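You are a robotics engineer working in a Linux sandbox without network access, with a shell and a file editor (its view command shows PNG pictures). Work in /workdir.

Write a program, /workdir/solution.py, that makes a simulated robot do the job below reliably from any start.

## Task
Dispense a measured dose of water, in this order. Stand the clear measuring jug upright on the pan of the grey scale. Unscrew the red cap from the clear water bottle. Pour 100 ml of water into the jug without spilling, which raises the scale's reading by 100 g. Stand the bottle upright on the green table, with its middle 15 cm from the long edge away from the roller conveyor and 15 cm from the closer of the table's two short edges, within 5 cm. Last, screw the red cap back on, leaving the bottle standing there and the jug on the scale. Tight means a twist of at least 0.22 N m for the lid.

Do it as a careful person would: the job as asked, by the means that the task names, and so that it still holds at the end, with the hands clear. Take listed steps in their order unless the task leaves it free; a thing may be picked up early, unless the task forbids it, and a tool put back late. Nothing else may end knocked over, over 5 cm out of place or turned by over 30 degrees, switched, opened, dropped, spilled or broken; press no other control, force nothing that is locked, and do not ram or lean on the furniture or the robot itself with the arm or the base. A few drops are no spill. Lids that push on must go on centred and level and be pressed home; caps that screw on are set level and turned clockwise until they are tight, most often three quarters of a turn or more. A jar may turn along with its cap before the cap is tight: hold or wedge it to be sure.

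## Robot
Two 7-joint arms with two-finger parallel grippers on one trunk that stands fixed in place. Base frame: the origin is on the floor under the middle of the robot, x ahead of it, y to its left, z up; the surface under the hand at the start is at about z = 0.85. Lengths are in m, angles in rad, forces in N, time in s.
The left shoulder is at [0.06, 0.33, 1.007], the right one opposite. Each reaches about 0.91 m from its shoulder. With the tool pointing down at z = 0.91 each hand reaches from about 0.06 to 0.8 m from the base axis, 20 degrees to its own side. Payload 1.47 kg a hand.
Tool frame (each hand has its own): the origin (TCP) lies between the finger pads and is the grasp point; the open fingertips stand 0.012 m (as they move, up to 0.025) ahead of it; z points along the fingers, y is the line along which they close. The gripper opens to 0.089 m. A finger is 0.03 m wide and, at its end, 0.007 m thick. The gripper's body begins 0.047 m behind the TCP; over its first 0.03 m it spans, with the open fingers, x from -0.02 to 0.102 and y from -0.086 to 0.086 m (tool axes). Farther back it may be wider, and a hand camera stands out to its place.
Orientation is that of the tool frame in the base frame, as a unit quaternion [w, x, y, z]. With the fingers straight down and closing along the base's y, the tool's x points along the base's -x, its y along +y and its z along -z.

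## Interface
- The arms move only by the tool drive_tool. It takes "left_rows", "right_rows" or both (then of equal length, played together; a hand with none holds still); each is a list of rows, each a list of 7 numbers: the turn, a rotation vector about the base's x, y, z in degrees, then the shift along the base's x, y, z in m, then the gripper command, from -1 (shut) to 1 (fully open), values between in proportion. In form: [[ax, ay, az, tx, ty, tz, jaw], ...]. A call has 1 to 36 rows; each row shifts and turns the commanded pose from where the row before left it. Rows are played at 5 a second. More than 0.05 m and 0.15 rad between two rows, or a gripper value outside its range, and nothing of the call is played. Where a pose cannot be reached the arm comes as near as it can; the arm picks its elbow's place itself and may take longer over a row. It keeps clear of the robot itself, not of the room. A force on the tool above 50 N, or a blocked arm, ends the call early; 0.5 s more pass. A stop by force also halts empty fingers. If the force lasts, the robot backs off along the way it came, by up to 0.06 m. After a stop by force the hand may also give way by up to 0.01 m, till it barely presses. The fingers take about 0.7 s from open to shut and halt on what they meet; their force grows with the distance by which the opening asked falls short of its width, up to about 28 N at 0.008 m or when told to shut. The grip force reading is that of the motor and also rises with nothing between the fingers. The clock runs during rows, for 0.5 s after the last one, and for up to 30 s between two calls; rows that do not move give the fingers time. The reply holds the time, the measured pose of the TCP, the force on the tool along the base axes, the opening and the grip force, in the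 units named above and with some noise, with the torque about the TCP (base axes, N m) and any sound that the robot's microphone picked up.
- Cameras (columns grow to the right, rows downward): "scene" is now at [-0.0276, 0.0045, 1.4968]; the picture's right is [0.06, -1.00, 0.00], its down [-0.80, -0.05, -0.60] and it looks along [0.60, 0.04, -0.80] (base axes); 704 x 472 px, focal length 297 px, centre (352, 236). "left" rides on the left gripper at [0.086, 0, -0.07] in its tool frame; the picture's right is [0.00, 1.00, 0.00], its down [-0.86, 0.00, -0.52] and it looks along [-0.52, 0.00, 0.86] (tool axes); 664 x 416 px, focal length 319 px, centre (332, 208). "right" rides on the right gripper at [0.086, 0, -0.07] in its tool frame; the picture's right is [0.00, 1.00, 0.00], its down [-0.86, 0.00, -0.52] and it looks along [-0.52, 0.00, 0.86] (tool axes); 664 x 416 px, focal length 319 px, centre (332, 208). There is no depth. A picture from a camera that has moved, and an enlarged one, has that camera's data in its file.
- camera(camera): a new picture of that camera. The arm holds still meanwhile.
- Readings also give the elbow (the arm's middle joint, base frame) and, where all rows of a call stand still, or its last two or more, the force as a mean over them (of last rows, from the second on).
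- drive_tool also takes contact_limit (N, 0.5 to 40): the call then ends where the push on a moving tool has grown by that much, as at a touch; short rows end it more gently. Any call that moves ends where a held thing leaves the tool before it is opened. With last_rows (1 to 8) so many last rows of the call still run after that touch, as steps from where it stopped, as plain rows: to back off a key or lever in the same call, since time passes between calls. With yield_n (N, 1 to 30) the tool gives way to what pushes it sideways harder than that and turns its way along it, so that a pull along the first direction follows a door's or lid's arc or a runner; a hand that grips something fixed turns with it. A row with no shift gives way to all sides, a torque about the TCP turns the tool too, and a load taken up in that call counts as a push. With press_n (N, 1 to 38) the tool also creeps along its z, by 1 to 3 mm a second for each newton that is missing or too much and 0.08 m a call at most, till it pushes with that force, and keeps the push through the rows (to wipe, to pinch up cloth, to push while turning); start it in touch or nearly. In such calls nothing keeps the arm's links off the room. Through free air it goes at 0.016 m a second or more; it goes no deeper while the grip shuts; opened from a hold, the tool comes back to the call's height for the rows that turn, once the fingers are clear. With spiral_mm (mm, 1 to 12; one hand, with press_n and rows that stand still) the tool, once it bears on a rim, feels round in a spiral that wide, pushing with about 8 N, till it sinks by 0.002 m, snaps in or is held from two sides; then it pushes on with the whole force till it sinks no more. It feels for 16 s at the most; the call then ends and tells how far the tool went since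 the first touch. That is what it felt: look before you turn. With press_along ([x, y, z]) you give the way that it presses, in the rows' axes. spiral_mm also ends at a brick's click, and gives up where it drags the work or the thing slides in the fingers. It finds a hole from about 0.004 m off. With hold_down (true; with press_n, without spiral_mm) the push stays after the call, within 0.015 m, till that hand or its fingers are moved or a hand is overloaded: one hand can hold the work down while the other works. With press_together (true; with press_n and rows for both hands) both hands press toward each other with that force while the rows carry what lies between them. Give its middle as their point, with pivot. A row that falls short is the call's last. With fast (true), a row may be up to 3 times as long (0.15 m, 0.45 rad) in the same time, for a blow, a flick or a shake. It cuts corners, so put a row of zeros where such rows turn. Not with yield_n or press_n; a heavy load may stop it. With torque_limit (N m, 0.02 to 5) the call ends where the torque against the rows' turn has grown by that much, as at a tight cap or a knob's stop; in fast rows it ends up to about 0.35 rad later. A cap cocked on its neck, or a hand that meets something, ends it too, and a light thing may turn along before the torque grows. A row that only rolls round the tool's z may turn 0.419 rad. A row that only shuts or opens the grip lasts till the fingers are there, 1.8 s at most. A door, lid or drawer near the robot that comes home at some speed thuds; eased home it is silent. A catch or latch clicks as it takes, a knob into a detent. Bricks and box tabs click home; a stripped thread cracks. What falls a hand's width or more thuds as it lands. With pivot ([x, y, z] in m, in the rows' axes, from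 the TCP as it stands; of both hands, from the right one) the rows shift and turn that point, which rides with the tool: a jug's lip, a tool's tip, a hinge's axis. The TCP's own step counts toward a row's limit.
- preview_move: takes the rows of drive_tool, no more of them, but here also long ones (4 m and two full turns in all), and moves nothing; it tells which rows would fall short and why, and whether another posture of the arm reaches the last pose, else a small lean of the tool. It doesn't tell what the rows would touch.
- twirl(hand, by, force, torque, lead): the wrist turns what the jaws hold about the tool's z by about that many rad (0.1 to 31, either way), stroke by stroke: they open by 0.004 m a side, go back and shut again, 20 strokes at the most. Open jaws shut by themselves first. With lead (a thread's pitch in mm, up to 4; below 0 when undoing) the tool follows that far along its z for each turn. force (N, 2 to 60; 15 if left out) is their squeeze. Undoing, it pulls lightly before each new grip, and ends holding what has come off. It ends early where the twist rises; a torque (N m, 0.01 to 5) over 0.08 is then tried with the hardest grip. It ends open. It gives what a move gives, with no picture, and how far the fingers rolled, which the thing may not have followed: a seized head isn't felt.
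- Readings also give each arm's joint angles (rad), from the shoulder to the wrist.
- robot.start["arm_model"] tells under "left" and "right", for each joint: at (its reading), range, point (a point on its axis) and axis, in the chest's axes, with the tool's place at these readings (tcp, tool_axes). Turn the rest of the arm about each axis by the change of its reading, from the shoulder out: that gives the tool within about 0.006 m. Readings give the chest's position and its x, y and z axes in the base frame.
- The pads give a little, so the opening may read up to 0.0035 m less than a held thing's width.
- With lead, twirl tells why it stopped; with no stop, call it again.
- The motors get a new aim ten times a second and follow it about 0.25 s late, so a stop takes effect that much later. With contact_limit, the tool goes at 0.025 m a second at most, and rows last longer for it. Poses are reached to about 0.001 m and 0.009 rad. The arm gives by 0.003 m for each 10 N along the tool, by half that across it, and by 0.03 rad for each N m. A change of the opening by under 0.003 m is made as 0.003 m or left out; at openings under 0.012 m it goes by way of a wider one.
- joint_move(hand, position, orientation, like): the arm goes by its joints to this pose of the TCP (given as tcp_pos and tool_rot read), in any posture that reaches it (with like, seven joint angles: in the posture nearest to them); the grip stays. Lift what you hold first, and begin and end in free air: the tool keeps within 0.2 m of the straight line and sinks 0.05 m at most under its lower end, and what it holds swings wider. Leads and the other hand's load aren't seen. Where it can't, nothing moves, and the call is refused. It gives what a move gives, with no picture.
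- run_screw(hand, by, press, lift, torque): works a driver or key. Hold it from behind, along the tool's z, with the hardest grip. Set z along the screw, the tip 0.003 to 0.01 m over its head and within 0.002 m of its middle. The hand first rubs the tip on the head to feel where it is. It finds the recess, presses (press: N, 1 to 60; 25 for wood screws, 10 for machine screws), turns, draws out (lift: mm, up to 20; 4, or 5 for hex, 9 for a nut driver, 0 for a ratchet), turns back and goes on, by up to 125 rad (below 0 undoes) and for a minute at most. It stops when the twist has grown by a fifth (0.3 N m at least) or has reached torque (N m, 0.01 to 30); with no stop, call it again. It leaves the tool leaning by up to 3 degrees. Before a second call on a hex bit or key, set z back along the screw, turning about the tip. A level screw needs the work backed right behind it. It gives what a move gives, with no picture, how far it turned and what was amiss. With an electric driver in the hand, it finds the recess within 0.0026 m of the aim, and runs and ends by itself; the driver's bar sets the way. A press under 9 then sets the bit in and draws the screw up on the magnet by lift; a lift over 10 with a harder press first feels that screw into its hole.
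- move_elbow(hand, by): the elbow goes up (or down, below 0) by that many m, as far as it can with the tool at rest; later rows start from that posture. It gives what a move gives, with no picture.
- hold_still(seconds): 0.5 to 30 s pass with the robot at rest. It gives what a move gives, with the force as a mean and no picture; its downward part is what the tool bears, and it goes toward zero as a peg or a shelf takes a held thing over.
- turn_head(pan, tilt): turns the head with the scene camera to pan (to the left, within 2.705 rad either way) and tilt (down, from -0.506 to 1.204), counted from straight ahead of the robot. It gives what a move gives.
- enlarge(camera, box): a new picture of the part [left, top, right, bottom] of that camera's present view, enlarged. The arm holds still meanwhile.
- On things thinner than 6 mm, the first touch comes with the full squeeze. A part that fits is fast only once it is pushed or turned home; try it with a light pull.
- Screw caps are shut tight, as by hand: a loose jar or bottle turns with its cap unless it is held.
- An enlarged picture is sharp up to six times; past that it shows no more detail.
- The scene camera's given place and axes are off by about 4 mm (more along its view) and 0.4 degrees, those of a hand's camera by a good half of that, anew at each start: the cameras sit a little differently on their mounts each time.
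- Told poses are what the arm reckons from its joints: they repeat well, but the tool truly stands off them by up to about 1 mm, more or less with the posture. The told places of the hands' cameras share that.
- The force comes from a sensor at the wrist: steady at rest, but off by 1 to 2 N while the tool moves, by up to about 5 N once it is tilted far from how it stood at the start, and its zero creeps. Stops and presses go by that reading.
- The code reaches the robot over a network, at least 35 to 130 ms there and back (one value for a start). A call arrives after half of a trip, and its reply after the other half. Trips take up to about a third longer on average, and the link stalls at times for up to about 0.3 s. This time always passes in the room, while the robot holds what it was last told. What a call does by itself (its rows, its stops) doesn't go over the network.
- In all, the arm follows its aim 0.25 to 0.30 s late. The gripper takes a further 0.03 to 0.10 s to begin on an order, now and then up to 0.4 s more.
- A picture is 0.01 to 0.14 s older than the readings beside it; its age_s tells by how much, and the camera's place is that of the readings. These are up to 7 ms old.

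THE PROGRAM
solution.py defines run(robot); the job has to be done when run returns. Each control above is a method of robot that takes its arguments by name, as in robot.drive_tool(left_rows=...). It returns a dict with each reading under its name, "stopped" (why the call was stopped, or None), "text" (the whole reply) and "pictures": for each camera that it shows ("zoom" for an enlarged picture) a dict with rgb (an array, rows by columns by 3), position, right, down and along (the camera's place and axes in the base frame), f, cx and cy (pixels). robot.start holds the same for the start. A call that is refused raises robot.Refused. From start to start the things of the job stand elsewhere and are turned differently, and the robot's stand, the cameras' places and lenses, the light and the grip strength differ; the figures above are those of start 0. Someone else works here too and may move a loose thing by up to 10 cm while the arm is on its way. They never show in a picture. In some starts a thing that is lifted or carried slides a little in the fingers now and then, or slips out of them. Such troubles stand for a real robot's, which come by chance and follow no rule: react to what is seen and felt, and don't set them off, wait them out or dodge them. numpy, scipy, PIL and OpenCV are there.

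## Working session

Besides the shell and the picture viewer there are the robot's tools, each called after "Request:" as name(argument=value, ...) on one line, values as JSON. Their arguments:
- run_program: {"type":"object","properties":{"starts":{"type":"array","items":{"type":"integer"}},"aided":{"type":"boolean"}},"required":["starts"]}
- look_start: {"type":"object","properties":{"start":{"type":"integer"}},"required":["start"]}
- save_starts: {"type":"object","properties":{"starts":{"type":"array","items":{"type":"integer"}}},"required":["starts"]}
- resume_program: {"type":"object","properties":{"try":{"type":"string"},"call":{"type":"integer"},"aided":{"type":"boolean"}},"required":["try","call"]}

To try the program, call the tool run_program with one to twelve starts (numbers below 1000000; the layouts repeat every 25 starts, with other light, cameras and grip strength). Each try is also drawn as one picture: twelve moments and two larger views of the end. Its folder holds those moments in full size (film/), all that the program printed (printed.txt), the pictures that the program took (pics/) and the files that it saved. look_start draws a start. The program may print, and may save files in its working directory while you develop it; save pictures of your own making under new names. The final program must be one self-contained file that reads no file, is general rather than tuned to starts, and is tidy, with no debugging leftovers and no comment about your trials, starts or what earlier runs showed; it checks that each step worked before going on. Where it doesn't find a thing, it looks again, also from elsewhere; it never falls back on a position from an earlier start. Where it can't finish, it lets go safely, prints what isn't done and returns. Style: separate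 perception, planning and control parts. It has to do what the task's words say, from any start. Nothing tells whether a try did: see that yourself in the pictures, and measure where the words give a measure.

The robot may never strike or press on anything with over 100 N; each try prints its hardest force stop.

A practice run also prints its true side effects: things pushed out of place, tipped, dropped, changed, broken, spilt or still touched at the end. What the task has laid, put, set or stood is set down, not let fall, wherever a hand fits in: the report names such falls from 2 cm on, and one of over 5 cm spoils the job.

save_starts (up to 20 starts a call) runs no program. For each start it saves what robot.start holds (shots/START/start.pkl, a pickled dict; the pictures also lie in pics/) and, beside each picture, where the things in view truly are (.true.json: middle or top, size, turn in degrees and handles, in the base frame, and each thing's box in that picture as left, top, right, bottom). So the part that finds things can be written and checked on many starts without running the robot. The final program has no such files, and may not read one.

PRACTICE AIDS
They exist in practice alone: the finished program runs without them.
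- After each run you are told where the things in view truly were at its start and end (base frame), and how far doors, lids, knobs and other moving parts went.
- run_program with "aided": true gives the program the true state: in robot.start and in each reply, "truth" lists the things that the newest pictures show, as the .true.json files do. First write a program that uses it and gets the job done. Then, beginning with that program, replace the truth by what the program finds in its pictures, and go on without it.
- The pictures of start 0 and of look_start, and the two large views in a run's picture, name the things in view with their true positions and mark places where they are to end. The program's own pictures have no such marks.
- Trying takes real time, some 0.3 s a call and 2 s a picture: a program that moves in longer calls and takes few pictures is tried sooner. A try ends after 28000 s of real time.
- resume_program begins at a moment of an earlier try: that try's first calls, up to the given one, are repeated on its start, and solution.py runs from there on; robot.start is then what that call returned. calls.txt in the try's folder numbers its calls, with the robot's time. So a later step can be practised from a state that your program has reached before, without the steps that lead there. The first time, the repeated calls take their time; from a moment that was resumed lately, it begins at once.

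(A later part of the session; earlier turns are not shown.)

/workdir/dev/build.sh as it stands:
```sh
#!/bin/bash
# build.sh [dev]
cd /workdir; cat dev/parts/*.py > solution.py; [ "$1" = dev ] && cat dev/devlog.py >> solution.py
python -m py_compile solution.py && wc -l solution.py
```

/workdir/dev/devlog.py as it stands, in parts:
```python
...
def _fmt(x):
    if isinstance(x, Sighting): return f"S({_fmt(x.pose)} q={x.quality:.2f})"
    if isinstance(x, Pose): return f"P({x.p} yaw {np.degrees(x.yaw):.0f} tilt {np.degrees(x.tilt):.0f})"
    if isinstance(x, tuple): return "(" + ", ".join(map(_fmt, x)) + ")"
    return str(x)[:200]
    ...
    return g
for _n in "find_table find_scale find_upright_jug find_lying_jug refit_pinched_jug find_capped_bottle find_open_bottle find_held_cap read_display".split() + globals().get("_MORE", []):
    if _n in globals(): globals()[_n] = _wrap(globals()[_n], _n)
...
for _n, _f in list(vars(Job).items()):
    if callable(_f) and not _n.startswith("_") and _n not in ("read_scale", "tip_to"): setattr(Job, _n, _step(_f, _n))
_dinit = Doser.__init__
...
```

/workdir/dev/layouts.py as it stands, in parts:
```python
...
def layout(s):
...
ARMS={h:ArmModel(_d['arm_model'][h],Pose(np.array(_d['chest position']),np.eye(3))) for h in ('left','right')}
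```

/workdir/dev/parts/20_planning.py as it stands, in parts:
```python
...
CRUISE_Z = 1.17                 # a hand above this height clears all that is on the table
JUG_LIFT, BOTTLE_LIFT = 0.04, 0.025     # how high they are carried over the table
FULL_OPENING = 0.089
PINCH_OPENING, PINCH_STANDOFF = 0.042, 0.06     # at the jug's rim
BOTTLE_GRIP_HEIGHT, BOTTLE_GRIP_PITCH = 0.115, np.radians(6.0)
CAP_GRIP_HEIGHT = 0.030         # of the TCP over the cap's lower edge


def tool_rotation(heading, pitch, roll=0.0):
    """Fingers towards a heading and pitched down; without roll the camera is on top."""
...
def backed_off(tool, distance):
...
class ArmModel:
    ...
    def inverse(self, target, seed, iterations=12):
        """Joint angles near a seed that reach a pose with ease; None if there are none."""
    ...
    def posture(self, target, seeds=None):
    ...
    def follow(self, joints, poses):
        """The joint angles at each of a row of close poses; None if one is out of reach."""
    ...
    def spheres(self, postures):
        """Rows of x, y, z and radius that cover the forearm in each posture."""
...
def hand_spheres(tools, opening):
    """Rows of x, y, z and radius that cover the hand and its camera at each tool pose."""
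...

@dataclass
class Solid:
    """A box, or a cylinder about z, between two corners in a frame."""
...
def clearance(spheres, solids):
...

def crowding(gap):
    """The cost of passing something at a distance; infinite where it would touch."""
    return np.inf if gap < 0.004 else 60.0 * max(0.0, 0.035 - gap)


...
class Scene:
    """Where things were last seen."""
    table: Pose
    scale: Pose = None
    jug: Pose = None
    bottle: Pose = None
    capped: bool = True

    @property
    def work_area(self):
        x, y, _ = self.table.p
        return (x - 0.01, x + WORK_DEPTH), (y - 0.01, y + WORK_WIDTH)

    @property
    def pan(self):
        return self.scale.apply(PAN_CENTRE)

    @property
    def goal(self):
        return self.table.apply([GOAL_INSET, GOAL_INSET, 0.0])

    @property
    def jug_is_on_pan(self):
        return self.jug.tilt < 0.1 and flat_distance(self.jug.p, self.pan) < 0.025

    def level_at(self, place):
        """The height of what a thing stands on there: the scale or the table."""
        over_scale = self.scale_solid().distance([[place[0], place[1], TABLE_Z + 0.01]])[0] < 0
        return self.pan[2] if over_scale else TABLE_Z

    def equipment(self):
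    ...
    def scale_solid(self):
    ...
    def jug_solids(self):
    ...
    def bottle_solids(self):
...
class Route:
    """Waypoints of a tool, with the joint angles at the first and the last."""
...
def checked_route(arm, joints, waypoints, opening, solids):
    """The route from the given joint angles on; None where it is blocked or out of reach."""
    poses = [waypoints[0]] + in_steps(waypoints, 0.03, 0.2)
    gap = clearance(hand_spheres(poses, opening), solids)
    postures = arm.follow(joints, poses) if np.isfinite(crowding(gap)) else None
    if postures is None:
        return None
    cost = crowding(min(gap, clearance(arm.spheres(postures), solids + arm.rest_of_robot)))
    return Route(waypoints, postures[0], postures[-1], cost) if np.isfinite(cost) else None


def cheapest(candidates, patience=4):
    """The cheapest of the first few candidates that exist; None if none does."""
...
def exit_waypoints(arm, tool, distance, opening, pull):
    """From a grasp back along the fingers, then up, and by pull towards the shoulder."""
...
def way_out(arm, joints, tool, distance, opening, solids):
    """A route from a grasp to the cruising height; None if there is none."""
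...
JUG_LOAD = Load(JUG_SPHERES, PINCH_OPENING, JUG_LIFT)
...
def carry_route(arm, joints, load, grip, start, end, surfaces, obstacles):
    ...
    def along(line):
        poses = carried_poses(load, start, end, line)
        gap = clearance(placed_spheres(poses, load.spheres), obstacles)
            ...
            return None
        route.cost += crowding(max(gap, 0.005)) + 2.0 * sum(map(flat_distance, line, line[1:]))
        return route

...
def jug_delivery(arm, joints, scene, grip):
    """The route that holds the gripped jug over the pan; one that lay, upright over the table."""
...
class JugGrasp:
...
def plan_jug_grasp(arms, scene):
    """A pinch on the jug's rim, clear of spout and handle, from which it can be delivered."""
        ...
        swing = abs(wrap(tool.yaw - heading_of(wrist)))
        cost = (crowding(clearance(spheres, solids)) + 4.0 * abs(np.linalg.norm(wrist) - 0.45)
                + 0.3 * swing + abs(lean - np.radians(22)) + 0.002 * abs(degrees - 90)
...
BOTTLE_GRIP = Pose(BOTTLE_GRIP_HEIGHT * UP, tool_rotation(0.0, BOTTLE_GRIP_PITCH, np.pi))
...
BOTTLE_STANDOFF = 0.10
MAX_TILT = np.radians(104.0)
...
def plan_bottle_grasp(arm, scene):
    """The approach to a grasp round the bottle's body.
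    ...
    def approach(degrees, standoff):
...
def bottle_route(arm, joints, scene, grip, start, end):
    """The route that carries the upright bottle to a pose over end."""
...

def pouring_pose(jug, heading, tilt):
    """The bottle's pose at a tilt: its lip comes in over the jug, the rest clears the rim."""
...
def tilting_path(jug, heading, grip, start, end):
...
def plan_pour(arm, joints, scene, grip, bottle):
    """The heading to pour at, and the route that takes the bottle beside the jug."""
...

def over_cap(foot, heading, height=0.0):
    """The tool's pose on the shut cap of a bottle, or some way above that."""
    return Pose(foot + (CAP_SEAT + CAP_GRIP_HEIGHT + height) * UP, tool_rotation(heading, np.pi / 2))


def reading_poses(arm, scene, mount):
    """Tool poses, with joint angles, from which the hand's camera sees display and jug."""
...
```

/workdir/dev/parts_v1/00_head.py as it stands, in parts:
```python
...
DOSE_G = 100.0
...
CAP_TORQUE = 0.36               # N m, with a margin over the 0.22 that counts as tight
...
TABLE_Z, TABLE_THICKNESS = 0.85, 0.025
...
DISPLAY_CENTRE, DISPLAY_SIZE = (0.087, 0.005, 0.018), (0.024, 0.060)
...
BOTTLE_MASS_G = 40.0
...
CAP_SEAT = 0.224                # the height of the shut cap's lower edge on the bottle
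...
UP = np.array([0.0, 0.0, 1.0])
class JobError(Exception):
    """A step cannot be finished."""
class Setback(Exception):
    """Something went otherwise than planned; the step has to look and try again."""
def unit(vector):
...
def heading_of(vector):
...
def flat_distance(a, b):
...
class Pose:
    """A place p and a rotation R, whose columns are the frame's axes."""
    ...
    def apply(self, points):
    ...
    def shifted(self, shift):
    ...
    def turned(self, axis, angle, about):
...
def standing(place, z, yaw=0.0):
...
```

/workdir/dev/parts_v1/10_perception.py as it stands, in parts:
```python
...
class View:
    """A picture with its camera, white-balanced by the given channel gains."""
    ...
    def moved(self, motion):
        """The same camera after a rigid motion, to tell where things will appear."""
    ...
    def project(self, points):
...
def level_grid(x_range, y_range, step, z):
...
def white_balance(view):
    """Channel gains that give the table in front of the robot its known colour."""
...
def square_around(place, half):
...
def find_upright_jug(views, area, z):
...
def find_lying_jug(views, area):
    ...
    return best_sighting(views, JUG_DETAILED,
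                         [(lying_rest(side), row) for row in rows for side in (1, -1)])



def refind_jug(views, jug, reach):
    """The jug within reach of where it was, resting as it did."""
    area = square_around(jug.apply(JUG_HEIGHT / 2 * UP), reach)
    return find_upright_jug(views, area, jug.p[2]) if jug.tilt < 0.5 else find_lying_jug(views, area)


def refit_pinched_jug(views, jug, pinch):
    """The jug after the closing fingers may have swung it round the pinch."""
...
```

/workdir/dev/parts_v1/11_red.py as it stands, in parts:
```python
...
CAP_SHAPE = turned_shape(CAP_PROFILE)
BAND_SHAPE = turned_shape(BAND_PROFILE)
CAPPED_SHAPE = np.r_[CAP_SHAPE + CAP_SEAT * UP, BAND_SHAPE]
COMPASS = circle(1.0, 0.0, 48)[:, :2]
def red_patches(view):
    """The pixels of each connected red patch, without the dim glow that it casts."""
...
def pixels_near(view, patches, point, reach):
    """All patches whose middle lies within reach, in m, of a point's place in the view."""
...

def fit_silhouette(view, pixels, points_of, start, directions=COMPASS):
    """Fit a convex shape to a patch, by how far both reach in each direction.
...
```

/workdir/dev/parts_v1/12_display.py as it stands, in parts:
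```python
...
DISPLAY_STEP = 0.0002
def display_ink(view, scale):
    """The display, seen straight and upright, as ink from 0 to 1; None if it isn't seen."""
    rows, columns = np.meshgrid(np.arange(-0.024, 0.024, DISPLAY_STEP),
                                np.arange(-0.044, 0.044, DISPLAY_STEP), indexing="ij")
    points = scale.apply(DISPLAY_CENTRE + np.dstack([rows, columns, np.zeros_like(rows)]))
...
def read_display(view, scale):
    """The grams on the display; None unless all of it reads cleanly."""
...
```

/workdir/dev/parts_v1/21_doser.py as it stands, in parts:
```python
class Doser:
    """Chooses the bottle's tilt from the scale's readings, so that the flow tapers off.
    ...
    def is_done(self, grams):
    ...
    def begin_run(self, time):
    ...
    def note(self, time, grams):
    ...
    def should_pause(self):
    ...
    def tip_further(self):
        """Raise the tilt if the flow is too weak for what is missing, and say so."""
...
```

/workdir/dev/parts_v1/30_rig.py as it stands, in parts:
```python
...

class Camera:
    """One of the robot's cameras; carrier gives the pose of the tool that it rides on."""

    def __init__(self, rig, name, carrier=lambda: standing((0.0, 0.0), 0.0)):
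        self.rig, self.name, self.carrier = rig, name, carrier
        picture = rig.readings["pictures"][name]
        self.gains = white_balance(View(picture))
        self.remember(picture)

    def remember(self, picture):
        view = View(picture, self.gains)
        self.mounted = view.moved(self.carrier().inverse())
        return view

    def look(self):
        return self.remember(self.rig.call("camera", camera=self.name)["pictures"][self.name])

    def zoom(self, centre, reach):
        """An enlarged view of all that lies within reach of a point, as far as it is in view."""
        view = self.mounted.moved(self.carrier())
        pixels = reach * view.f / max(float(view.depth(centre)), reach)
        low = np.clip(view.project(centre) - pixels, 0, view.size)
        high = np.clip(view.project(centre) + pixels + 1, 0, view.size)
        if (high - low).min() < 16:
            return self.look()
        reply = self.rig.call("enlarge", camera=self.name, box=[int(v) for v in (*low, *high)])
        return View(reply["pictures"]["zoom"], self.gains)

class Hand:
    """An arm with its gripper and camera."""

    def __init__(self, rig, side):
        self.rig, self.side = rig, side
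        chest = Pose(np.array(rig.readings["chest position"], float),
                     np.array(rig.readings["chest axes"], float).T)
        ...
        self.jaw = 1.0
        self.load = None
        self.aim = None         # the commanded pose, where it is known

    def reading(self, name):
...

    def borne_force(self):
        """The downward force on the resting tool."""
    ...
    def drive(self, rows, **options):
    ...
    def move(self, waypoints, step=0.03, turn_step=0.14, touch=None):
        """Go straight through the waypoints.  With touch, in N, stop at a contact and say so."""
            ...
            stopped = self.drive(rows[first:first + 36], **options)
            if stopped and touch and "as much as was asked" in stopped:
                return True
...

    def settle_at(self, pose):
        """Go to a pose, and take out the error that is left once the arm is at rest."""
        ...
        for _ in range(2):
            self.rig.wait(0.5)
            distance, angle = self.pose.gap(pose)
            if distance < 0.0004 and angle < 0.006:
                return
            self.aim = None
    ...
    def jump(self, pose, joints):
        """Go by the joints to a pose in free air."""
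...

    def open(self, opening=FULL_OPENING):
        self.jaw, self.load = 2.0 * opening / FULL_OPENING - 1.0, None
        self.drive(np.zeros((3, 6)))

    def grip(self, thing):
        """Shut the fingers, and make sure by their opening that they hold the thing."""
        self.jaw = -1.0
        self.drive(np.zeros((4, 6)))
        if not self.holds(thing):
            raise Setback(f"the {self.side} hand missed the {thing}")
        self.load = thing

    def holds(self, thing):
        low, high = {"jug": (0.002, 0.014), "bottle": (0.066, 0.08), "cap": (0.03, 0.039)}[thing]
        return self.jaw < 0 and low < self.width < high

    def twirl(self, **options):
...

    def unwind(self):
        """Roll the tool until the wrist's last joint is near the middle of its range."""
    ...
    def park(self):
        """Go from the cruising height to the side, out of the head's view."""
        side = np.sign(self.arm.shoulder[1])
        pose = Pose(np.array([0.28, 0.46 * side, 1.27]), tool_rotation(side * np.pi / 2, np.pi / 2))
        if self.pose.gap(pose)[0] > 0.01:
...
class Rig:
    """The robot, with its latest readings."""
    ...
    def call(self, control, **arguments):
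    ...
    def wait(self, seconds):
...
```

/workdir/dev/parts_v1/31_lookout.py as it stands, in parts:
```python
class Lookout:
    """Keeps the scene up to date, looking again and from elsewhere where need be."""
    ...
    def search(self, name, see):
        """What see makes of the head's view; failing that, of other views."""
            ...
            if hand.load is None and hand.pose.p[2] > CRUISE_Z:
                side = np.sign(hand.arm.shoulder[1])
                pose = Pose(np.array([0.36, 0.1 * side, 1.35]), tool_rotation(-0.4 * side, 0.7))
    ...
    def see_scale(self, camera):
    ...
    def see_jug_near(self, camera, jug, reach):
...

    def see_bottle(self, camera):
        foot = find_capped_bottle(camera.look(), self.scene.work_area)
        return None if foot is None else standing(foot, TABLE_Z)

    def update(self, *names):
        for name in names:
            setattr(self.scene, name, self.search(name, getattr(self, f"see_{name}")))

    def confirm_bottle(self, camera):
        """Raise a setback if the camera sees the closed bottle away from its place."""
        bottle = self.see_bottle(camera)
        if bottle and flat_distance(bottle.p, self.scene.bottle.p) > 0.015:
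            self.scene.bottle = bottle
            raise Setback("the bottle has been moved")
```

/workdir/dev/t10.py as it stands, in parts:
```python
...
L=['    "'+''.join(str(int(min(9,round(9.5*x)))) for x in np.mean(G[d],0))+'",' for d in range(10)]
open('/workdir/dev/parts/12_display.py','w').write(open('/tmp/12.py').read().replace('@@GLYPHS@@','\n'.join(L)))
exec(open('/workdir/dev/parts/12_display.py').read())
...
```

View /workdir/pics/t.png

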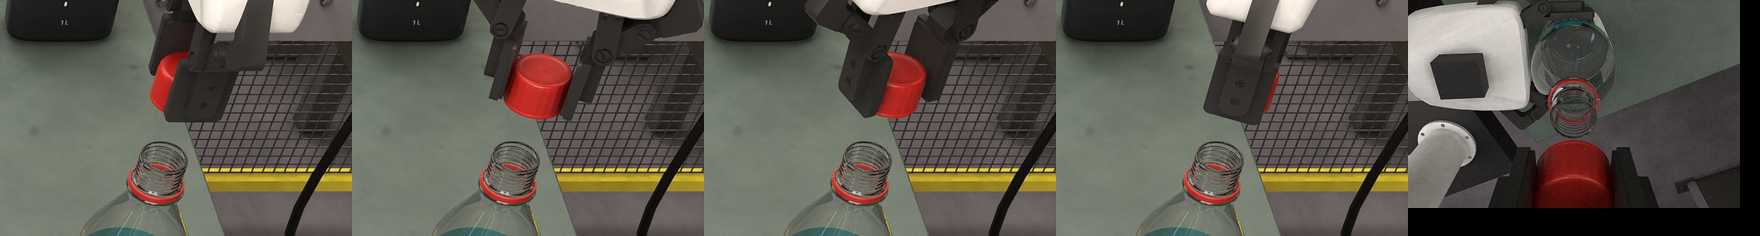

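```bash
cd /workdir; python - <<'E'
def edit(p):
    global s,path
    path=p; s=open(p).read()
def done(): open(path,'w').write(s)
def rep(a,b,new):
    global s
    i=s.index(a); j=s.index(b,i) if b else len(s); s=s[:i]+new+s[j:]
def sub(a,b):
    global s
    assert a in s, a
    s=s.replace(a,b)

edit('dev/parts/11_red.py')
rep('def fit_silhouette(',None,'''def border_misfit(view, pixels, centre, directions=COMPASS):
    """A function of a convex shape's points: how much further than a patch they reach.

    It gives a value for each direction, in units of what a good fit may leave.
    """
    metres = float(view.depth(centre)) / view.f
    reach = (pixels @ directions.T).max(axis=0) + 0.3
    weight = metres / (0.0005 + 0.6 * metres)
    return lambda points: weight * ((view.project(points) @ directions.T).max(axis=0) - reach)


def robust_fit(misfit, start):
    """The values that leave the least misfit; None unless most of it is under one."""
    start = least_squares(misfit, start, x_scale="jac", max_nfev=20).x
    result = least_squares(misfit, start, loss="cauchy", f_scale=0.5, x_scale="jac", max_nfev=40)
    return result.x if np.percentile(np.abs(result.fun), 70) < 1.0 else None


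def fit_on_level(view, pixels, shape, z, directions=COMPASS):
    """The origin of a shape that stands at height z; None if the patch isn't that shape."""
    middle = shape.mean(axis=0)
    guess = view.on_level(pixels.mean(axis=0), z + middle[2])
    misfit = border_misfit(view, pixels, guess, directions)
    found = robust_fit(lambda place: misfit(shape - middle + place), guess)
    if found is None:
        return None
    on_level = view.on_level(view.project(found), z + middle[2])
    size_ratio = view.depth(found) / view.depth(on_level)
    return on_level - middle if abs(size_ratio - 1.0) < 0.15 else None


def inside(area, place):
    return area[0][0] < place[0] < area[0][1] and area[1][0] < place[1] < area[1][1]


def find_bottle(view, area, capped):
    """The bottle's foot, found by its cap or by the band on its open neck; None if unseen."""
    shape = CAPPED_SHAPE if capped else BAND_SHAPE
    level = TABLE_Z + shape[:, 2].mean()
    patches = []
    for patch in sorted(red_patches(view), key=len, reverse=True):
        middle = view.on_level(patch.mean(axis=0), level)
        depth = float(view.depth(middle))
        is_thin = len(patch) < (0.022 * view.f / depth) ** 2
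        if depth > 0.04 and (capped or is_thin):
            patches.append((patch, middle))
    for _, middle in [(patch, middle) for patch, middle in patches if inside(area, middle)][:12]:
        pixels = pixels_near(view, [patch for patch, _ in patches], middle, 0.026)
        downward = unit(view.project(middle - 0.01 * UP) - view.project(middle))
        unhidden = COMPASS if capped else COMPASS[COMPASS @ downward > -0.15]
        foot = fit_on_level(view, pixels, shape, TABLE_Z, unhidden) if len(pixels) > 20 else None
        if foot is not None:
            return foot
    return None


def find_held_cap(views, tool, expected):
    """The cap's frame in the tool's, from views that look at it from different sides.

    Between the pads it can only have slid and turned in their plane.  None if it isn't seen.
    """
    middle = (tool @ expected).apply(CAP_SHAPE.mean(axis=0))
    misfits = []
    for view in views:
        patches = [patch for patch in red_patches(view) if len(pixels_near(view, [patch], middle, 0.025))]
        if not patches:
            return None
        misfits.append(border_misfit(view, max(patches, key=len), middle))

    def slid(values):
        return expected.turned((0.0, 1.0, 0.0), values[3], expected.p).shifted(values[:3])

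    def misfit(values):
        points = (tool @ slid(values)).apply(CAP_SHAPE)
        return np.concatenate([each(points) for each in misfits])

    values = robust_fit(misfit, np.zeros(4))
    return None if values is None else slid(values * [1.0, 0.0, 1.0, 1.0])


def cap_rise(view, foot):
    """How far the cap on a bottle stands over its shut height; None if it isn't there, level."""
    middle = foot + CAPPED_SHAPE.mean(axis=0)
    pixels = pixels_near(view, red_patches(view), middle, 0.035)
    if len(pixels) < 20:
        return None
    misfit = border_misfit(view, pixels, middle)

    def shape(values):
        return foot + [*values[:2], 0.0] + np.r_[CAP_SHAPE + (CAP_SEAT + values[2]) * UP, BAND_SHAPE]

    values = robust_fit(lambda values: misfit(shape(values)), np.zeros(3))
    return None if values is None else float(values[2])
''')
done()

edit('dev/parts/12_display.py')
sub('''np.arange(-0.024, 0.024, DISPLAY_STEP),
                                np.arange(-0.044, 0.044, DISPLAY_STEP)''','''np.arange(-0.034, 0.034, DISPLAY_STEP),
                                np.arange(-0.052, 0.052, DISPLAY_STEP)''')
done()

edit('dev/parts/10_perception.py')
sub('''for side in (1, -1)])



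def refind_jug''','''for side in (1, -1)])


def refind_jug''')
sub('''    return find_upright_jug(views, area, jug.p[2]) if jug.tilt < 0.5 else find_lying_jug(views, area)
''','''    if jug.tilt < 0.5:
        return find_upright_jug(views, area, jug.p[2])
    return find_lying_jug(views, area)
''')
done()

edit('dev/parts/20_planning.py')
sub('''def over_cap(foot, heading, height=0.0):
    """The tool's pose on the shut cap of a bottle, or some way above that."""
    return Pose(foot + (CAP_SEAT + CAP_GRIP_HEIGHT + height) * UP, tool_rotation(heading, np.pi / 2))
''','''# The tool in the frame of the cap, whose origin is the middle of its lower edge.
CAP_GRIP = Pose(CAP_GRIP_HEIGHT * UP, tool_rotation(0.0, np.pi / 2))


def over_neck(foot, heading, height, grip=CAP_GRIP):
    """The tool's pose that has the cap level, at a height over its seat on the bottle."""
    return standing(foot, foot[2] + CAP_SEAT + height, heading) @ grip


def free_place(scene):
    """A pose on the table, on the right hand's side, as far as can be from the things."""
    places = scene.table.apply(level_grid((0.08, 0.3), (0.06, 0.3), 0.03, 0.0).reshape(-1, 3))
    solids = scene.jug_solids() + scene.bottle_solids() + [scene.scale_solid()]
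    room = np.min([solid.distance(places + 0.01 * UP) for solid in solids], axis=0)
    return standing(places[np.argmax(room)], TABLE_Z)
''')
done()

edit('dev/parts/30_rig.py')
rep('class Camera:','    def look(self):','''class Camera:
    """One of the robot's cameras; carrier gives the pose of the tool that it rides on."""

    def __init__(self, rig, name, carrier=lambda: standing((0.0, 0.0), 0.0)):
        self.rig, self.name, self.carrier = rig, name, carrier
        self.correction = np.zeros(3)       # of its told place, in the carrier's frame
        picture = rig.readings["pictures"][name]
        self.gains = white_balance(View(picture))
        self.remember(picture)

    def view_of(self, picture):
        view = View(picture, self.gains)
        view.position += self.carrier().R @ self.correction
        return view

    def remember(self, picture):
        view = self.view_of(picture)
        self.mounted = view.moved(self.carrier().inverse())
        return view

    def correct(self, error):
        """Allow for things having been seen off their true places by this much."""
        self.correction -= self.carrier().R.T @ error

''')
sub('return View(reply["pictures"]["zoom"], self.gains)','return self.view_of(reply["pictures"]["zoom"])')
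sub('''    """An arm with its gripper and camera."""

''','''    """An arm with its gripper and camera."""

    WIDTHS = {"jug": (0.002, 0.016), "bottle": (0.066, 0.08), "cap": (0.03, 0.039)}

''')
sub('''        self.load = None
        self.aim = None         # the commanded pose, where it is known
''','''        self.gripped = None     # the thing that the fingers were last shut on
        self.aim = None         # the commanded pose, where it is known
''')
sub('''    def borne_force(self):''','''    @property
    def load(self):
        """The gripped thing, as long as the opening shows that it is still there."""
        low, high = self.WIDTHS.get(self.gripped, (0.0, 0.0))
        return self.gripped if low < self.width < high else None

    def check_load(self):
        if self.gripped != self.load:
            lost, self.gripped = self.gripped, None
            raise Setback(f"the {self.side} hand doesn't hold the {lost}")

    def borne_force(self):''')
sub('''            if stopped and touch and''','''            self.check_load()
            if stopped and touch and''')
sub('''    def settle_at(self, pose):''','''    def feel_to(self, pose, step=0.005):
        """Go slowly to a pose that should be free to reach."""
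        if self.move([pose], step=step, touch=4.0):
            raise Setback(f"the {self.side} hand met something")

    def settle_at(self, pose):''')
sub('''        self.rig.wait(0.5)

    def open(''','''        self.rig.wait(0.5)
        self.check_load()

    def open(''')
rep('    def open(','    def unwind(','''    def open(self, opening=FULL_OPENING):
        self.jaw, self.gripped = 2.0 * min(opening / FULL_OPENING, 1.0) - 1.0, None
        self.drive(np.zeros((3, 6)))

    def grip(self, thing):
        self.jaw, self.gripped = -1.0, thing
        self.drive(np.zeros((4, 6)))
        self.check_load()

    def twirl(self, **options):
        self.aim, self.gripped = None, None
        stopped = self.rig.call("twirl", hand=self.side, **options)["stopped"] or ""
        self.jaw = -1.0 if "still held" in stopped else 2.0 * self.width / FULL_OPENING - 1.0
        return stopped

''')
sub('''        side = np.sign(self.arm.shoulder[1])
''','''        side = self.arm.side
''')
done()

edit('dev/parts/31_lookout.py')
sub('side = np.sign(hand.arm.shoulder[1])','side = hand.arm.side')
rep('    def see_bottle(',None,'''    def see_bottle(self, camera):
        scene = self.scene
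        if scene.bottle:
            view = camera.zoom(scene.bottle.p + CAP_SEAT * UP, 0.14)
            foot = find_bottle(view, square_around(scene.bottle.p, 0.14), scene.capped)
            if foot is not None:
                return standing(foot, TABLE_Z)
        foot = find_bottle(camera.look(), scene.work_area, scene.capped)
        return None if foot is None else standing(foot, TABLE_Z)

    def update(self, *names):
        for name in names:
            setattr(self.scene, name, self.search(name, getattr(self, f"see_{name}")))

    def confirm(self, name):
        """Raise a setback if the head sees a thing away from where it was."""
        seen = getattr(self, f"see_{name}")(self.rig.head)
        if seen and flat_distance(seen.p, getattr(self.scene, name).p) > 0.02:
            setattr(self.scene, name, seen)
            raise Setback(f"the {name} has been moved")
''')
done()
E
cat > dev/parts/32_steps.py <<'E'


class Job:
    """The steps of the job.  After a setback, each can be begun again from its start."""

    ATTEMPTS = 5

    def __init__(self, robot):
        self.rig = Rig(robot)
        self.left, self.right = self.rig.hands["left"], self.rig.hands["right"]
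        self.lookout = self.scene = None
        self.bottle_grip = BOTTLE_GRIP      # the left tool in the frame of the held bottle
        self.empty_hand_force = 0.0
        self.dry_reading = None             # of the scale with the empty jug
        self.pour_heading, self.tilt = 0.0, 0.0

    def attempt(self, step):
        for left_to_try in reversed(range(self.ATTEMPTS)):
            try:
                if left_to_try < self.ATTEMPTS - 1 and self.lookout:
                    self.clear_up()
                return step()
            except Setback as setback:
                if not left_to_try:
                    raise JobError(setback) from setback
                print(f"Trying again: {setback}.")

    def survey(self):
        self.left.park()
        self.right.park()
        self.lookout = Lookout(self.rig)
        self.scene = self.lookout.scene
        self.lookout.update("scale", "bottle", "jug")

    # ---- Letting go ------------------------------------------------------------------

    def lower(self, hand, distance):
        """Bring what the hand holds straight down onto a surface about so far below it."""
        if not hand.move([hand.pose.shifted(-(distance + 0.015) * UP)], step=0.004, touch=3.0):
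            raise Setback(f"the {hand.load} found nothing to stand on")

    def withdraw(self, hand):
        """Take a hand back from where it is, up and aside."""
        if hand_spheres([hand.pose], hand.width)[:, 2].min() < CRUISE_Z:
            distance = BOTTLE_STANDOFF if hand.width > 0.07 else PINCH_STANDOFF
            route = way_out(hand.arm, hand.joints, hand.pose, distance, hand.width,
                            self.scene.equipment())
            plain = exit_waypoints(hand.arm, hand.pose, distance, hand.width, 0.05)
            hand.move((route.waypoints if route else plain)[1:])
        hand.park()

    def free_hands(self):
        """Set down the jug or the bottle, and take both hands aside.  The cap stays held."""
        for hand in (self.right, self.left):
            hand.gripped = hand.load
            if hand.load == "bottle" and self.tilt > 0.0:
                self.tip_to(0.0)
            if hand.load in ("jug", "bottle"):
                hand.move([hand.pose.shifted(-0.06 * UP)], step=0.004, touch=3.0)
            if hand.load != "cap":
                hand.open(max(PINCH_OPENING, hand.width + 0.02))
            self.withdraw(hand)
        self.tilt = 0.0

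    def clear_up(self):
        self.free_hands()
        self.lookout.update("scale", "bottle", "jug")

    def give_up(self):
        """Leave everything standing on the table, with the hands clear."""
        self.free_hands()
        if self.right.load:
            place = free_place(self.scene) @ CAP_GRIP
            above = place.shifted(0.35 * UP)
            self.right.jump(above, self.right.arm.posture(above))
            self.right.move([place.shifted(0.04 * UP)], step=0.015)
            self.lower(self.right, 0.04)
            self.right.open(0.06)
            self.withdraw(self.right)

    # ---- The jug ---------------------------------------------------------------------

    def place_jug(self):
        for _ in range(4):
            if self.scene.jug_is_on_pan:
                return
            self.carry_jug(self.pinch_jug())
            self.lookout.update("scale", "jug")
        raise JobError("the jug doesn't stay on the middle of the pan")

    def pinch_jug(self):
        """Take the jug by its rim; gives the hand that has it."""
        scene = self.scene
        arms = {side: hand.arm for side, hand in self.rig.hands.items() if not hand.load}
        grasp = plan_jug_grasp(arms, scene)
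        if grasp is None:
            raise JobError("no hand can reach the jug's rim")
        hand = self.rig.hands[grasp.side]
        above, before, _ = grasp.approach.waypoints
        hand.jump(above, grasp.approach.first_joints)
        hand.open(PINCH_OPENING)
        self.lookout.confirm("bottle")
        hand.feel_to(before, step=0.01)
        self.rig.wait(0.5)
        seen = refind_jug([hand.camera.look()], scene.jug, 0.03)
        shift = seen.pose.apply(JUG_LOAD.middle) - scene.jug.apply(JUG_LOAD.middle)
        if seen.quality < 0.3 or np.linalg.norm(shift) > 0.025:
            raise Setback("the jug has been moved")
        scene.jug = scene.jug.shifted(shift)
        pinch = scene.jug @ grasp.grip
        hand.move([backed_off(pinch, PINCH_STANDOFF)])
        hand.feel_to(pinch)
        hand.grip("jug")
        views = [hand.camera.look(), self.rig.head.zoom(scene.jug.apply(JUG_LOAD.middle), 0.14)]
        seen = refit_pinched_jug(views, scene.jug, hand.pose.p)
        if seen.quality > 0.35:
            scene.jug = seen.pose
        return hand

    def carry_jug(self, hand):
        scene = self.scene
        grip = scene.jug.inverse() @ hand.pose
        route = jug_delivery(hand.arm, hand.joints, scene, grip)
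        if route is None:
            raise Setback("the jug can't be carried as it is held")
        hand.move(route.waypoints[1:], step=0.012, turn_step=0.08)
        jug = hand.pose @ grip.inverse()
        scene.jug = standing(jug.p, scene.level_at(jug.p), jug.yaw)
        self.lookout.confirm("scale")
        self.lower(hand, JUG_LIFT)
        hand.open(PINCH_OPENING)
        self.withdraw(hand)

    # ---- Holding the bottle ----------------------------------------------------------

    def see_neck(self, camera, foot, reach=0.02):
        view = camera.zoom(foot + CAP_SEAT * UP, reach + 0.025)
        found = find_bottle(view, square_around(foot, reach + 0.02), self.scene.capped)
        if found is None:
            raise Setback("the bottle's neck isn't under the hand")
        return found

    def sight_neck(self):
        """Find the bottle's axis exactly, from two opposite views whose errors cancel."""
        right, foot = self.right, self.scene.bottle.p
        if flat_distance(right.pose.p, foot) > 0.03:
            above = over_neck(foot, -np.pi / 2, 0.11)
            right.jump(above, right.arm.posture(above))
        first = np.sign(right.pose.R[1, 0]) * np.pi / 2
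        seen = []
        for headings in ([first], [0.0, -first]):
            right.move([over_neck(foot, heading, SIGHTING_HEIGHT) for heading in headings])
            self.rig.wait(0.5)
            seen.append(self.see_neck(right.camera, foot))
        if flat_distance(*seen) > 0.025:
            raise Setback("the bottle has been moved")
        right.camera.correct((seen[1] - seen[0]) / 2)
        self.scene.bottle = standing(np.mean(seen, axis=0), TABLE_Z, self.scene.bottle.yaw)

    def hold_bottle(self):
        """Take the standing bottle in the left hand, while the right one watches its neck."""
        scene, left, right = self.scene, self.left, self.right
        if left.load:
            return
        self.lookout.update("bottle")
        route = plan_bottle_grasp(left.arm, scene)
        if route is None:
            raise JobError("the left hand can't reach round the bottle")
        ready, above, before, grasp = route.waypoints
        left.jump(ready, route.first_joints)
        left.open()
        left.move([above])
        self.lookout.confirm("bottle")
        left.feel_to(before, step=0.01)
        self.lookout.confirm("bottle")
        scene.bottle = grasp @ BOTTLE_GRIP.inverse()
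        self.sight_neck()
        for distance in (0.06, 0.03, 0.0):
            left.feel_to(backed_off(scene.bottle @ BOTTLE_GRIP, distance))
            if flat_distance(self.see_neck(right.camera, scene.bottle.p), scene.bottle.p) > 0.004:
                raise Setback("the bottle has been moved")
        self.empty_hand_force = left.borne_force()
        self.grip_bottle()

    def grip_bottle(self):
        self.left.grip("bottle")
        self.sight_neck()
        self.bottle_grip = self.scene.bottle.inverse() @ self.left.pose

    def open_bottle(self):
        if not self.scene.capped:
            return
        self.hold_bottle()
        right, foot = self.right, self.scene.bottle.p
        right.open(0.06)
        right.settle_at(over_neck(foot, 0.0, 0.03))
        right.feel_to(over_neck(foot, 0.0, 0.0))
        if not any("come off" in right.twirl(by=-12.0, force=40.0, lead=-3.0) for _ in range(3)):
            raise Setback("the cap doesn't come off")
        right.grip("cap")
        self.scene.capped = False
        right.move([right.pose.shifted(0.04 * UP)], step=0.006)
        right.move([right.pose.shifted(0.06 * UP)])
        right.unwind()

    # ---- Pouring ---------------------------------------------------------------------

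    def read_scale(self):
        scale = self.scene.scale
        return read_display(self.right.camera.zoom(scale.apply(DISPLAY_CENTRE), 0.055), scale)

    def steady_grams(self):
        """The reading once it has come to rest; None if the display can't be read."""
        last = None
        for _ in range(6):
            self.rig.wait(1.0)
            grams = self.read_scale()
            if grams is not None and grams == last:
                break
            last = grams
        return last

    def watch_scale(self):
        """Bring the right hand's camera to where it reads the display; gives the reading."""
        camera = self.right.camera
        for pose, joints in reading_poses(self.right.arm, self.scene, camera.mounted.position):
            self.right.jump(pose, joints)
            self.scene.scale = self.lookout.see_scale(camera) or self.scene.scale
            grams = self.steady_grams()
            if grams is not None:
                return grams
        raise Setback("the scale's display can't be read")

    def confirm_jug(self):
        jug = self.lookout.see_jug_near(self.right.camera, self.scene.jug, 0.025)
        if jug is None or flat_distance(jug.p, self.scene.pan) > 0.04:
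            raise Setback("the jug isn't on the pan")
        return jug

    def pour(self):
        self.place_jug()
        self.hold_bottle()
        scene, left = self.scene, self.left
        grams = self.watch_scale()
        scene.jug = self.confirm_jug()
        if self.dry_reading is None:
            self.dry_reading = grams
        plan = plan_pour(left.arm, left.joints, scene, self.bottle_grip, scene.bottle)
        if plan is None:
            raise Setback("the left hand can't tip the bottle over the jug")
        self.pour_heading, route = plan
        left.move(route.waypoints[1:2], step=0.008)
        water = (left.borne_force() - self.empty_hand_force) / 0.00981 - BOTTLE_MASS_G
        left.move(route.waypoints[2:], step=0.015)
        if flat_distance(self.confirm_jug().p, scene.jug.p) > 0.01:
            raise Setback("the jug has been moved")
        doser = Doser(water, self.dry_reading + DOSE_G)
        for _ in range(12):
            if doser.is_done(grams):
                self.tip_to(0.0)
                print(f"Poured {grams - self.dry_reading} g.")
                return
            self.pour_a_run(doser)
            grams = self.steady_grams() or self.watch_scale()
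        raise Setback("the dose isn't reached")

    def tip_to(self, tilt):
        path = tilting_path(self.scene.jug, self.pour_heading, self.bottle_grip, self.tilt, tilt)
        try:
            self.left.move(path[1:], step=0.015,
                           turn_step=0.06 if min(tilt, self.tilt) < 1.0 else 0.025)
        except Setback:
            self.tilt = (self.left.pose @ self.bottle_grip.inverse()).tilt
            raise
        self.tilt = tilt

    def pour_a_run(self, doser):
        """Let water run while the display is watched, until the doser calls a pause."""
        if self.tilt < doser.tilt - 2 * doser.PAUSE:
            self.tip_to(doser.tilt - 2 * doser.PAUSE)
        self.tip_to(doser.tilt)
        doser.begin_run(self.rig.time)
        while (grams := self.read_scale()) is not None:
            doser.note(self.rig.time, grams)
            if doser.should_pause():
                break
            if doser.tip_further():
                if doser.tilt > MAX_TILT:
                    raise JobError("no more water comes")
                self.tip_to(doser.tilt)
            elif doser.missing > 4.0 * max(doser.flow, 2.0):
                self.rig.wait(0.5)
        self.tip_to(doser.tilt - doser.PAUSE)
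        doser.tilt -= np.radians(0.4)

    # ---- Closing the bottle ----------------------------------------------------------

    def stand_bottle(self):
        self.hold_bottle()
        scene, left = self.scene, self.left
        route = plan_bottle_return(left.arm, left.joints, scene, self.bottle_grip,
                                   left.pose @ self.bottle_grip.inverse())
        if route is None:
            raise JobError("the left hand can't take the bottle to its place")
        left.move(route.waypoints[1:], step=0.015)
        bottle = left.pose @ self.bottle_grip.inverse()
        scene.bottle = standing(bottle.p, TABLE_Z, bottle.yaw)
        self.lower(left, BOTTLE_LIFT)
        left.open()
        self.rig.wait(1.0)
        self.grip_bottle()
        if not scene.bottle_is_in_place:
            raise Setback("the bottle isn't in its place")

    def sight_held_cap(self, heading):
        """The right tool in the frame of its cap, seen by two cameras set right on the neck."""
        right, foot = self.right, self.scene.bottle.p
        right.move([over_neck(foot, 0.0, SIGHTING_HEIGHT), over_neck(foot, heading, SIGHTING_HEIGHT)])
        self.rig.wait(0.5)
        views = []
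        for camera in (right.camera, self.rig.head):
            view = camera.zoom(foot + (CAP_SEAT + 0.05) * UP, 0.06)
            seen = find_bottle(view, square_around(foot, 0.04), capped=False)
            if seen is not None:
                views.append(view.moved(Pose(foot - seen, np.eye(3))))
        cap = find_held_cap(views, right.pose, CAP_GRIP.inverse()) if len(views) == 2 else None
        return cap.inverse() if cap else CAP_GRIP

    def set_cap_on_neck(self, heading):
        """Leave the cap on the thread, with the open fingers round it."""
        right, foot = self.right, self.scene.bottle.p
        grip = self.sight_held_cap(heading)
        right.settle_at(over_neck(foot, heading, 0.03, grip))
        right.move([over_neck(foot, heading, 0.0, grip)], step=0.002, touch=3.0)
        rise = (right.pose @ grip.inverse()).p[2] - foot[2] - CAP_SEAT
        if rise > 0.013:
            raise Setback("the cap doesn't go over the neck")
        right.open(0.06)
        self.scene.capped = True
        return rise

    def close_bottle(self):
        self.hold_bottle()
        right, foot = self.right, self.scene.bottle.p
        heading = heading_of(foot - self.rig.head.mounted.position)
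        if not self.scene.capped and not right.load:
            raise JobError("the cap has been lost")
        rise = self.set_cap_on_neck(heading) if right.load else 0.0
        right.open(0.06)
        right.settle_at(over_neck(foot, heading, rise))
        if not any("rose to the torque" in right.twirl(by=12.0, force=30.0, lead=3.0,
                                                       torque=CAP_TORQUE) for _ in range(2)):
            raise Setback("the cap doesn't get tight")
        right.open(0.06)
        right.move([right.pose.shifted(0.05 * UP)])
        self.rig.wait(0.5)
        rise = cap_rise(self.rig.head.zoom(foot + CAP_SEAT * UP, 0.05), foot)
        cap_rise(right.camera.zoom(foot + CAP_SEAT * UP, 0.04), foot)

    def finish(self):
        self.withdraw(self.right)
        self.left.open()
        self.withdraw(self.left)
        self.lookout.update("scale", "bottle", "jug")
        self.place_jug()
        if not self.scene.bottle_is_in_place:
            self.stand_bottle()
            raise Setback("the bottle had left its place")


def run(robot):
    job = Job(robot)
    steps = [("find the things", job.survey),
             ("stand the jug on the scale", job.place_jug),
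             ("unscrew the cap", job.open_bottle),
             ("pour the water", job.pour),
             ("stand the bottle in its place", job.stand_bottle),
             ("screw the cap on", job.close_bottle),
             ("clear the hands", job.finish)]
    for done, (_, step) in enumerate(steps):
        try:
            job.attempt(step)
        except JobError as error:
            print(f"Stopped: {error}. Not done: {'; '.join(name for name, _ in steps[done:])}.")
            break
    else:
        print("All steps are done.")
        return
    try:
        if job.scene:
            job.give_up()
    except Setback as setback:
        print(f"The hands could not be cleared: {setback}.")
E
python - <<'E'
p='/workdir/dev/parts/20_planning.py'; s=open(p).read()
s=s.replace('''CAP_GRIP_HEIGHT = 0.030         # of the TCP over the cap's lower edge
''','''CAP_GRIP_HEIGHT = 0.030         # of the TCP over the cap's lower edge
SIGHTING_HEIGHT = 0.06          # of the right hand over its place on the shut cap
''')
s=s.replace('''    def level_at(self, place):''','''    @property
    def bottle_is_in_place(self):
        return flat_distance(self.bottle.p, self.goal) < 0.035

    def level_at(self, place):''')
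s=s.replace('''def pouring_pose(''','''def plan_bottle_return(arm, joints, scene, grip, bottle):
    """The route that holds the bottle over its place, with room left to take the hand away."""
    reach = heading_of(scene.goal - arm.shoulder)

    def at_heading(degrees):
        end = standing(scene.goal, TABLE_Z, reach + np.radians(degrees))
        route = bottle_route(arm, joints, scene, grip, bottle, end)
        leave = route and way_out(arm, route.last_joints, route.waypoints[-1], BOTTLE_STANDOFF,
                                  FULL_OPENING, scene.jug_solids())
        return route if leave else None

    return cheapest(map(at_heading, (30, 22, 40, 14, 50)), patience=1)


def pouring_pose(''')
open(p,'w').write(s)
p='/workdir/dev/devlog.py'; s=open(p).read()
s=s.replace("find_capped_bottle find_open_bottle find_held_cap","find_bottle cap_rise find_held_cap")
s=s.replace('''return f"P({x.p} yaw''','''return f"P({x.p} z{x.R[:,2].round(2)} yaw''')
s=s.replace('''not in ("read_scale", "tip_to")''','''not in ("read_scale", "tip_to", "see_neck", "attempt")''')
open(p,'w').write(s)
E
dev/build.sh dev; python -c "import solution"; rm -f log.txt
cat > /tmp/a.py <<'E'
exec(open('/workdir/dev/ld.py').read()); exec(open('/workdir/dev/layouts.py').read())
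rng=np.random.default_rng(0); arm=ARMS['left']
for s in list(range(25))*2:
    sc=layout(s); t=time.time()
    if rng.random()<2 and s!=3:
        g=plan_jug_grasp(ARMS,sc)
        if g is None: print(s,'no jug'); continue
        end=jug_delivery(ARMS[g.side],g.approach.last_joints,sc,g.grip).waypoints[-1]@g.grip.inverse()
    sc.jug=standing(sc.pan+rng.normal(0,0.008,3),sc.pan[2],end.yaw)
    b=plan_bottle_grasp(arm,sc)
    if b is None: print(s,'no bottle'); continue
    bot=b.waypoints[-1]@BOTTLE_GRIP.inverse(); p=plan_pour(arm,b.last_joints,sc,BOTTLE_GRIP,bot)
    r=p and plan_bottle_return(arm,p[1].last_joints,sc,BOTTLE_GRIP,p[1].waypoints[-1]@BOTTLE_GRIP.inverse())
    if not r or b.cost>1 or p[1].cost>2.5: print(s,'h %.0f c %.2f'%(np.degrees(bot.yaw),b.cost),b.last_joints.round(1),p and 'pour %.0f c %.2f'%(np.degrees(p[0]),p[1].cost),bool(r),'%.1fs'%(time.time()-t))
E
python /tmp/a.py
```

```text
2011 solution.py
0 h -20 c 1.51 [ 1.1  0.2  0.1  2.3 -2.2  1.  -0.5] pour -21 c 2.07 True 2.6s
1 h -28 c 1.51 [ 1.1  0.3  0.1  2.2 -2.2  1.  -0.5] pour -10 c 2.00 True 2.4s
2 h -27 c 1.51 [ 1.2  0.6 -0.   1.8 -2.2  0.9 -0.6] pour -19 c 1.78 True 2.1s
3 h -12 c 1.51 [ 1.  -0.   0.1  2.6 -2.2  1.1 -0.5] pour -16 c 2.12 True 0.4s
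4 h -15 c 1.51 [ 1.   0.2 -0.   2.2 -2.2  1.  -0.5] pour -13 c 1.92 True 2.2s
5 h -23 c 1.51 [ 1.1  0.4 -0.   2.  -2.2  0.9 -0.6] pour -15 c 1.82 True 1.8s
6 h -15 c 1.51 [ 1.   0.2 -0.   2.3 -2.2  1.  -0.5] pour -12 c 1.85 True 1.7s
7 h -15 c 1.51 [ 1.   0.2 -0.   2.3 -2.2  1.  -0.5] pour -16 c 1.89 True 1.8s
8 h -25 c 1.51 [ 1.1  0.4  0.   2.  -2.2  0.9 -0.6] pour -17 c 1.74 True 3.0s
9 h -9 c 1.51 [ 0.9 -0.   0.   2.6 -2.2  1.1 -0.5] pour -15 c 2.18 True 3.0s
10 h -26 c 1.51 [ 1.2  0.7 -0.   1.5 -2.1  0.8 -0.7] pour -15 c 1.95 True 2.5s
11 h -18 c 1.51 [ 1.   0.1  0.1  2.4 -2.2  1.1 -0.5] pour -10 c 1.93 True 2.0s
12 h -24 c 1.51 [ 1.1  0.2  0.1  2.3 -2.2  1.  -0.5] pour -11 c 1.94 True 1.7s
13 h -16 c 1.51 [ 1.  -0.1  0.2  2.7 -2.1  1.1 -0.5] pour -12 c 2.05 True 1.7s
14 h -24 c 1.51 [ 1.1  0.4  0.   2.  -2.2  0.9 -0.6] pour -10 c 1.98 True 2.1s
15 h -23 c 1.51 [ 1.  -0.1  0.3  2.7 -2.1  1.1 -0.5] pour -20 c 2.64 True 1.9s
16 h -26 c 1.51 [ 1.1  0.4  0.   2.1 -2.2  1.  -0.6] pour -14 c 1.99 True 2.0s
17 h -21 c 1.51 [ 1.   0.   0.1  2.5 -2.2  1.1 -0.5] pour -14 c 1.84 True 2.0s
18 h -21 c 1.51 [ 1.1  0.2  0.   2.3 -2.2  1.  -0.5] pour -14 c 2.13 True 2.7s
19 h -18 c 1.51 [ 1.1  0.3 -0.   2.1 -2.2  1.  -0.5] pour -2 c 1.96 True 2.5s
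20 h -26 c 1.51 [ 1.1  0.4  0.   2.  -2.2  1.  -0.6] pour -14 c 1.97 True 1.8s
21 h -25 c 1.51 [ 1.1  0.5 -0.   1.8 -2.2  0.9 -0.6] pour -18 c 1.79 True 3.5s
22 h -18 c 1.51 [ 1.1  0.5 -0.1  1.9 -2.2  0.9 -0.6] pour -13 c 1.79 True 1.5s
23 h -17 c 1.51 [ 1.   0.2  0.   2.3 -2.2  1.  -0.5] pour -21 c 2.84 True 2.1s
24 h -13 c 1.51 [ 1.   0.5 -0.1  1.8 -2.2  0.8 -0.6] pour -14 c 1.65 True 2.2s
0 h -20 c 1.51 [ 1.1  0.2  0.1  2.3 -2.2  1.  -0.5] pour -21 c 1.90 True 1.8s
1 h -28 c 1.51 [ 1.1  0.3  0.1  2.2 -2.2  1.  -0.5] pour -12 c 1.96 True 2.8s
2 h -27 c 1.51 [ 1.2  0.6 -0.   1.8 -2.2  0.9 -0.6] pour -19 c 1.80 True 2.2s
3 h -12 c 1.51 [ 1.  -0.   0.1  2.6 -2.2  1.1 -0.5] pour -15 c 2.11 True 0.4s
4 h -15 c 1.51 [ 1.   0.2 -0.   2.2 -2.2  1.  -0.5] pour -12 c 1.94 True 2.2s
5 h -23 c 1.51 [ 1.1  0.4 -0.   2.  -2.2  0.9 -0.6] pour -15 c 1.82 True 2.5s
6 h -15 c 1.51 [ 1.   0.2 -0.   2.3 -2.2  1.  -0.5] pour -12 c 1.78 True 1.9s
7 h -15 c 1.51 [ 1.   0.2 -0.   2.3 -2.2  1.  -0.5] pour -16 c 1.87 True 3.3s
8 h -25 c 1.51 [ 1.1  0.4  0.   2.  -2.2  0.9 -0.6] pour -17 c 1.75 True 1.6s
9 h -9 c 1.51 [ 0.9 -0.   0.   2.6 -2.2  1.1 -0.5] pour -16 c 2.16 True 1.7s
10 h -26 c 1.51 [ 1.2  0.7 -0.   1.5 -2.1  0.8 -0.7] pour -16 c 1.87 True 1.8s
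11 h -18 c 1.51 [ 1.   0.1  0.1  2.4 -2.2  1.1 -0.5] pour -13 c 1.87 True 1.9s
12 h -24 c 1.51 [ 1.1  0.2  0.1  2.3 -2.2  1.  -0.5] pour -11 c 1.93 True 1.6s
13 h -16 c 1.51 [ 1.  -0.1  0.2  2.7 -2.1  1.1 -0.5] pour -11 c 2.03 True 1.7s
14 h -24 c 1.51 [ 1.1  0.4  0.   2.  -2.2  0.9 -0.6] pour -10 c 1.96 True 2.0s
15 h -23 c 1.51 [ 1.  -0.1  0.3  2.7 -2.1  1.1 -0.5] pour -21 c 2.09 True 1.9s
16 h -26 c 1.51 [ 1.1  0.4  0.   2.1 -2.2  1.  -0.6] pour -15 c 1.87 True 1.6s
17 h -21 c 1.51 [ 1.   0.   0.1  2.5 -2.2  1.1 -0.5] pour -12 c 1.92 True 1.5s
18 h -21 c 1.51 [ 1.1  0.2  0.   2.3 -2.2  1.  -0.5] pour -15 c 1.92 True 1.9s
19 h -18 c 1.51 [ 1.1  0.3 -0.   2.1 -2.2  1.  -0.5] pour -3 c 1.94 True 1.8s
20 h -26 c 1.51 [ 1.1  0.4  0.   2.  -2.2  1.  -0.6] pour -13 c 1.97 True 1.4s
21 h -25 c 1.51 [ 1.1  0.5 -0.   1.8 -2.2  0.9 -0.6] pour -19 c 1.78 True 1.7s
22 h -18 c 1.51 [ 1.1  0.5 -0.1  1.9 -2.2  0.9 -0.6] pour -14 c 1.75 True 1.7s
23 h -17 c 1.51 [ 1.   0.2  0.   2.3 -2.2  1.  -0.5] pour -21 c 2.85 True 1.7s
24 h -13 c 1.51 [ 1.   0.5 -0.1  1.8 -2.2  0.8 -0.6] pour -14 c 1.65 True 2.2s
```

```bash
cd /workdir; cat > dev/ed.py <<'E'
def edit(p):
    global s,path
    path='/workdir/dev/parts/'+p; s=open(path).read()
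def done(): open(path,'w').write(s)
def rep(a,b,new):
    global s
    i=s.index(a); j=s.index(b,i) if b else len(s); s=s[:i]+new+s[j:]
def sub(a,b):
    global s
    assert a in s, a
    s=s.replace(a,b)
E
python - <<'E'
exec(open('/workdir/dev/ed.py').read())
edit('20_planning.py')
rep('def crowding(','@dataclass\nclass Scene','''def passing_cost(gap):
    """The cost of passing something at a distance; infinite where it would touch."""
    return np.inf if gap < 0.004 else 60.0 * max(0.0, 0.035 - gap)


def crowding(spheres, solids):
    return sum(passing_cost(clearance(spheres, [solid])) for solid in solids)


''')
rep('    gap = clearance(hand_spheres(poses, opening), solids)','    return Route(waypoints, postures[0]','''    cost = crowding(hand_spheres(poses, opening), solids)
    postures = arm.follow(joints, poses) if np.isfinite(cost) else None
    if postures is None:
        return None
    cost += crowding(arm.spheres(postures), solids + arm.rest_of_robot)
''')
sub('crowding(max(gap, 0.005))','passing_cost(max(gap, 0.005))')
sub('crowding(clearance(spheres, solids))','crowding(spheres, solids)')
done()
E
dev/build.sh dev; python -c "import solution"; rm -f log.txt
```

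```text
2015 solution.py
```

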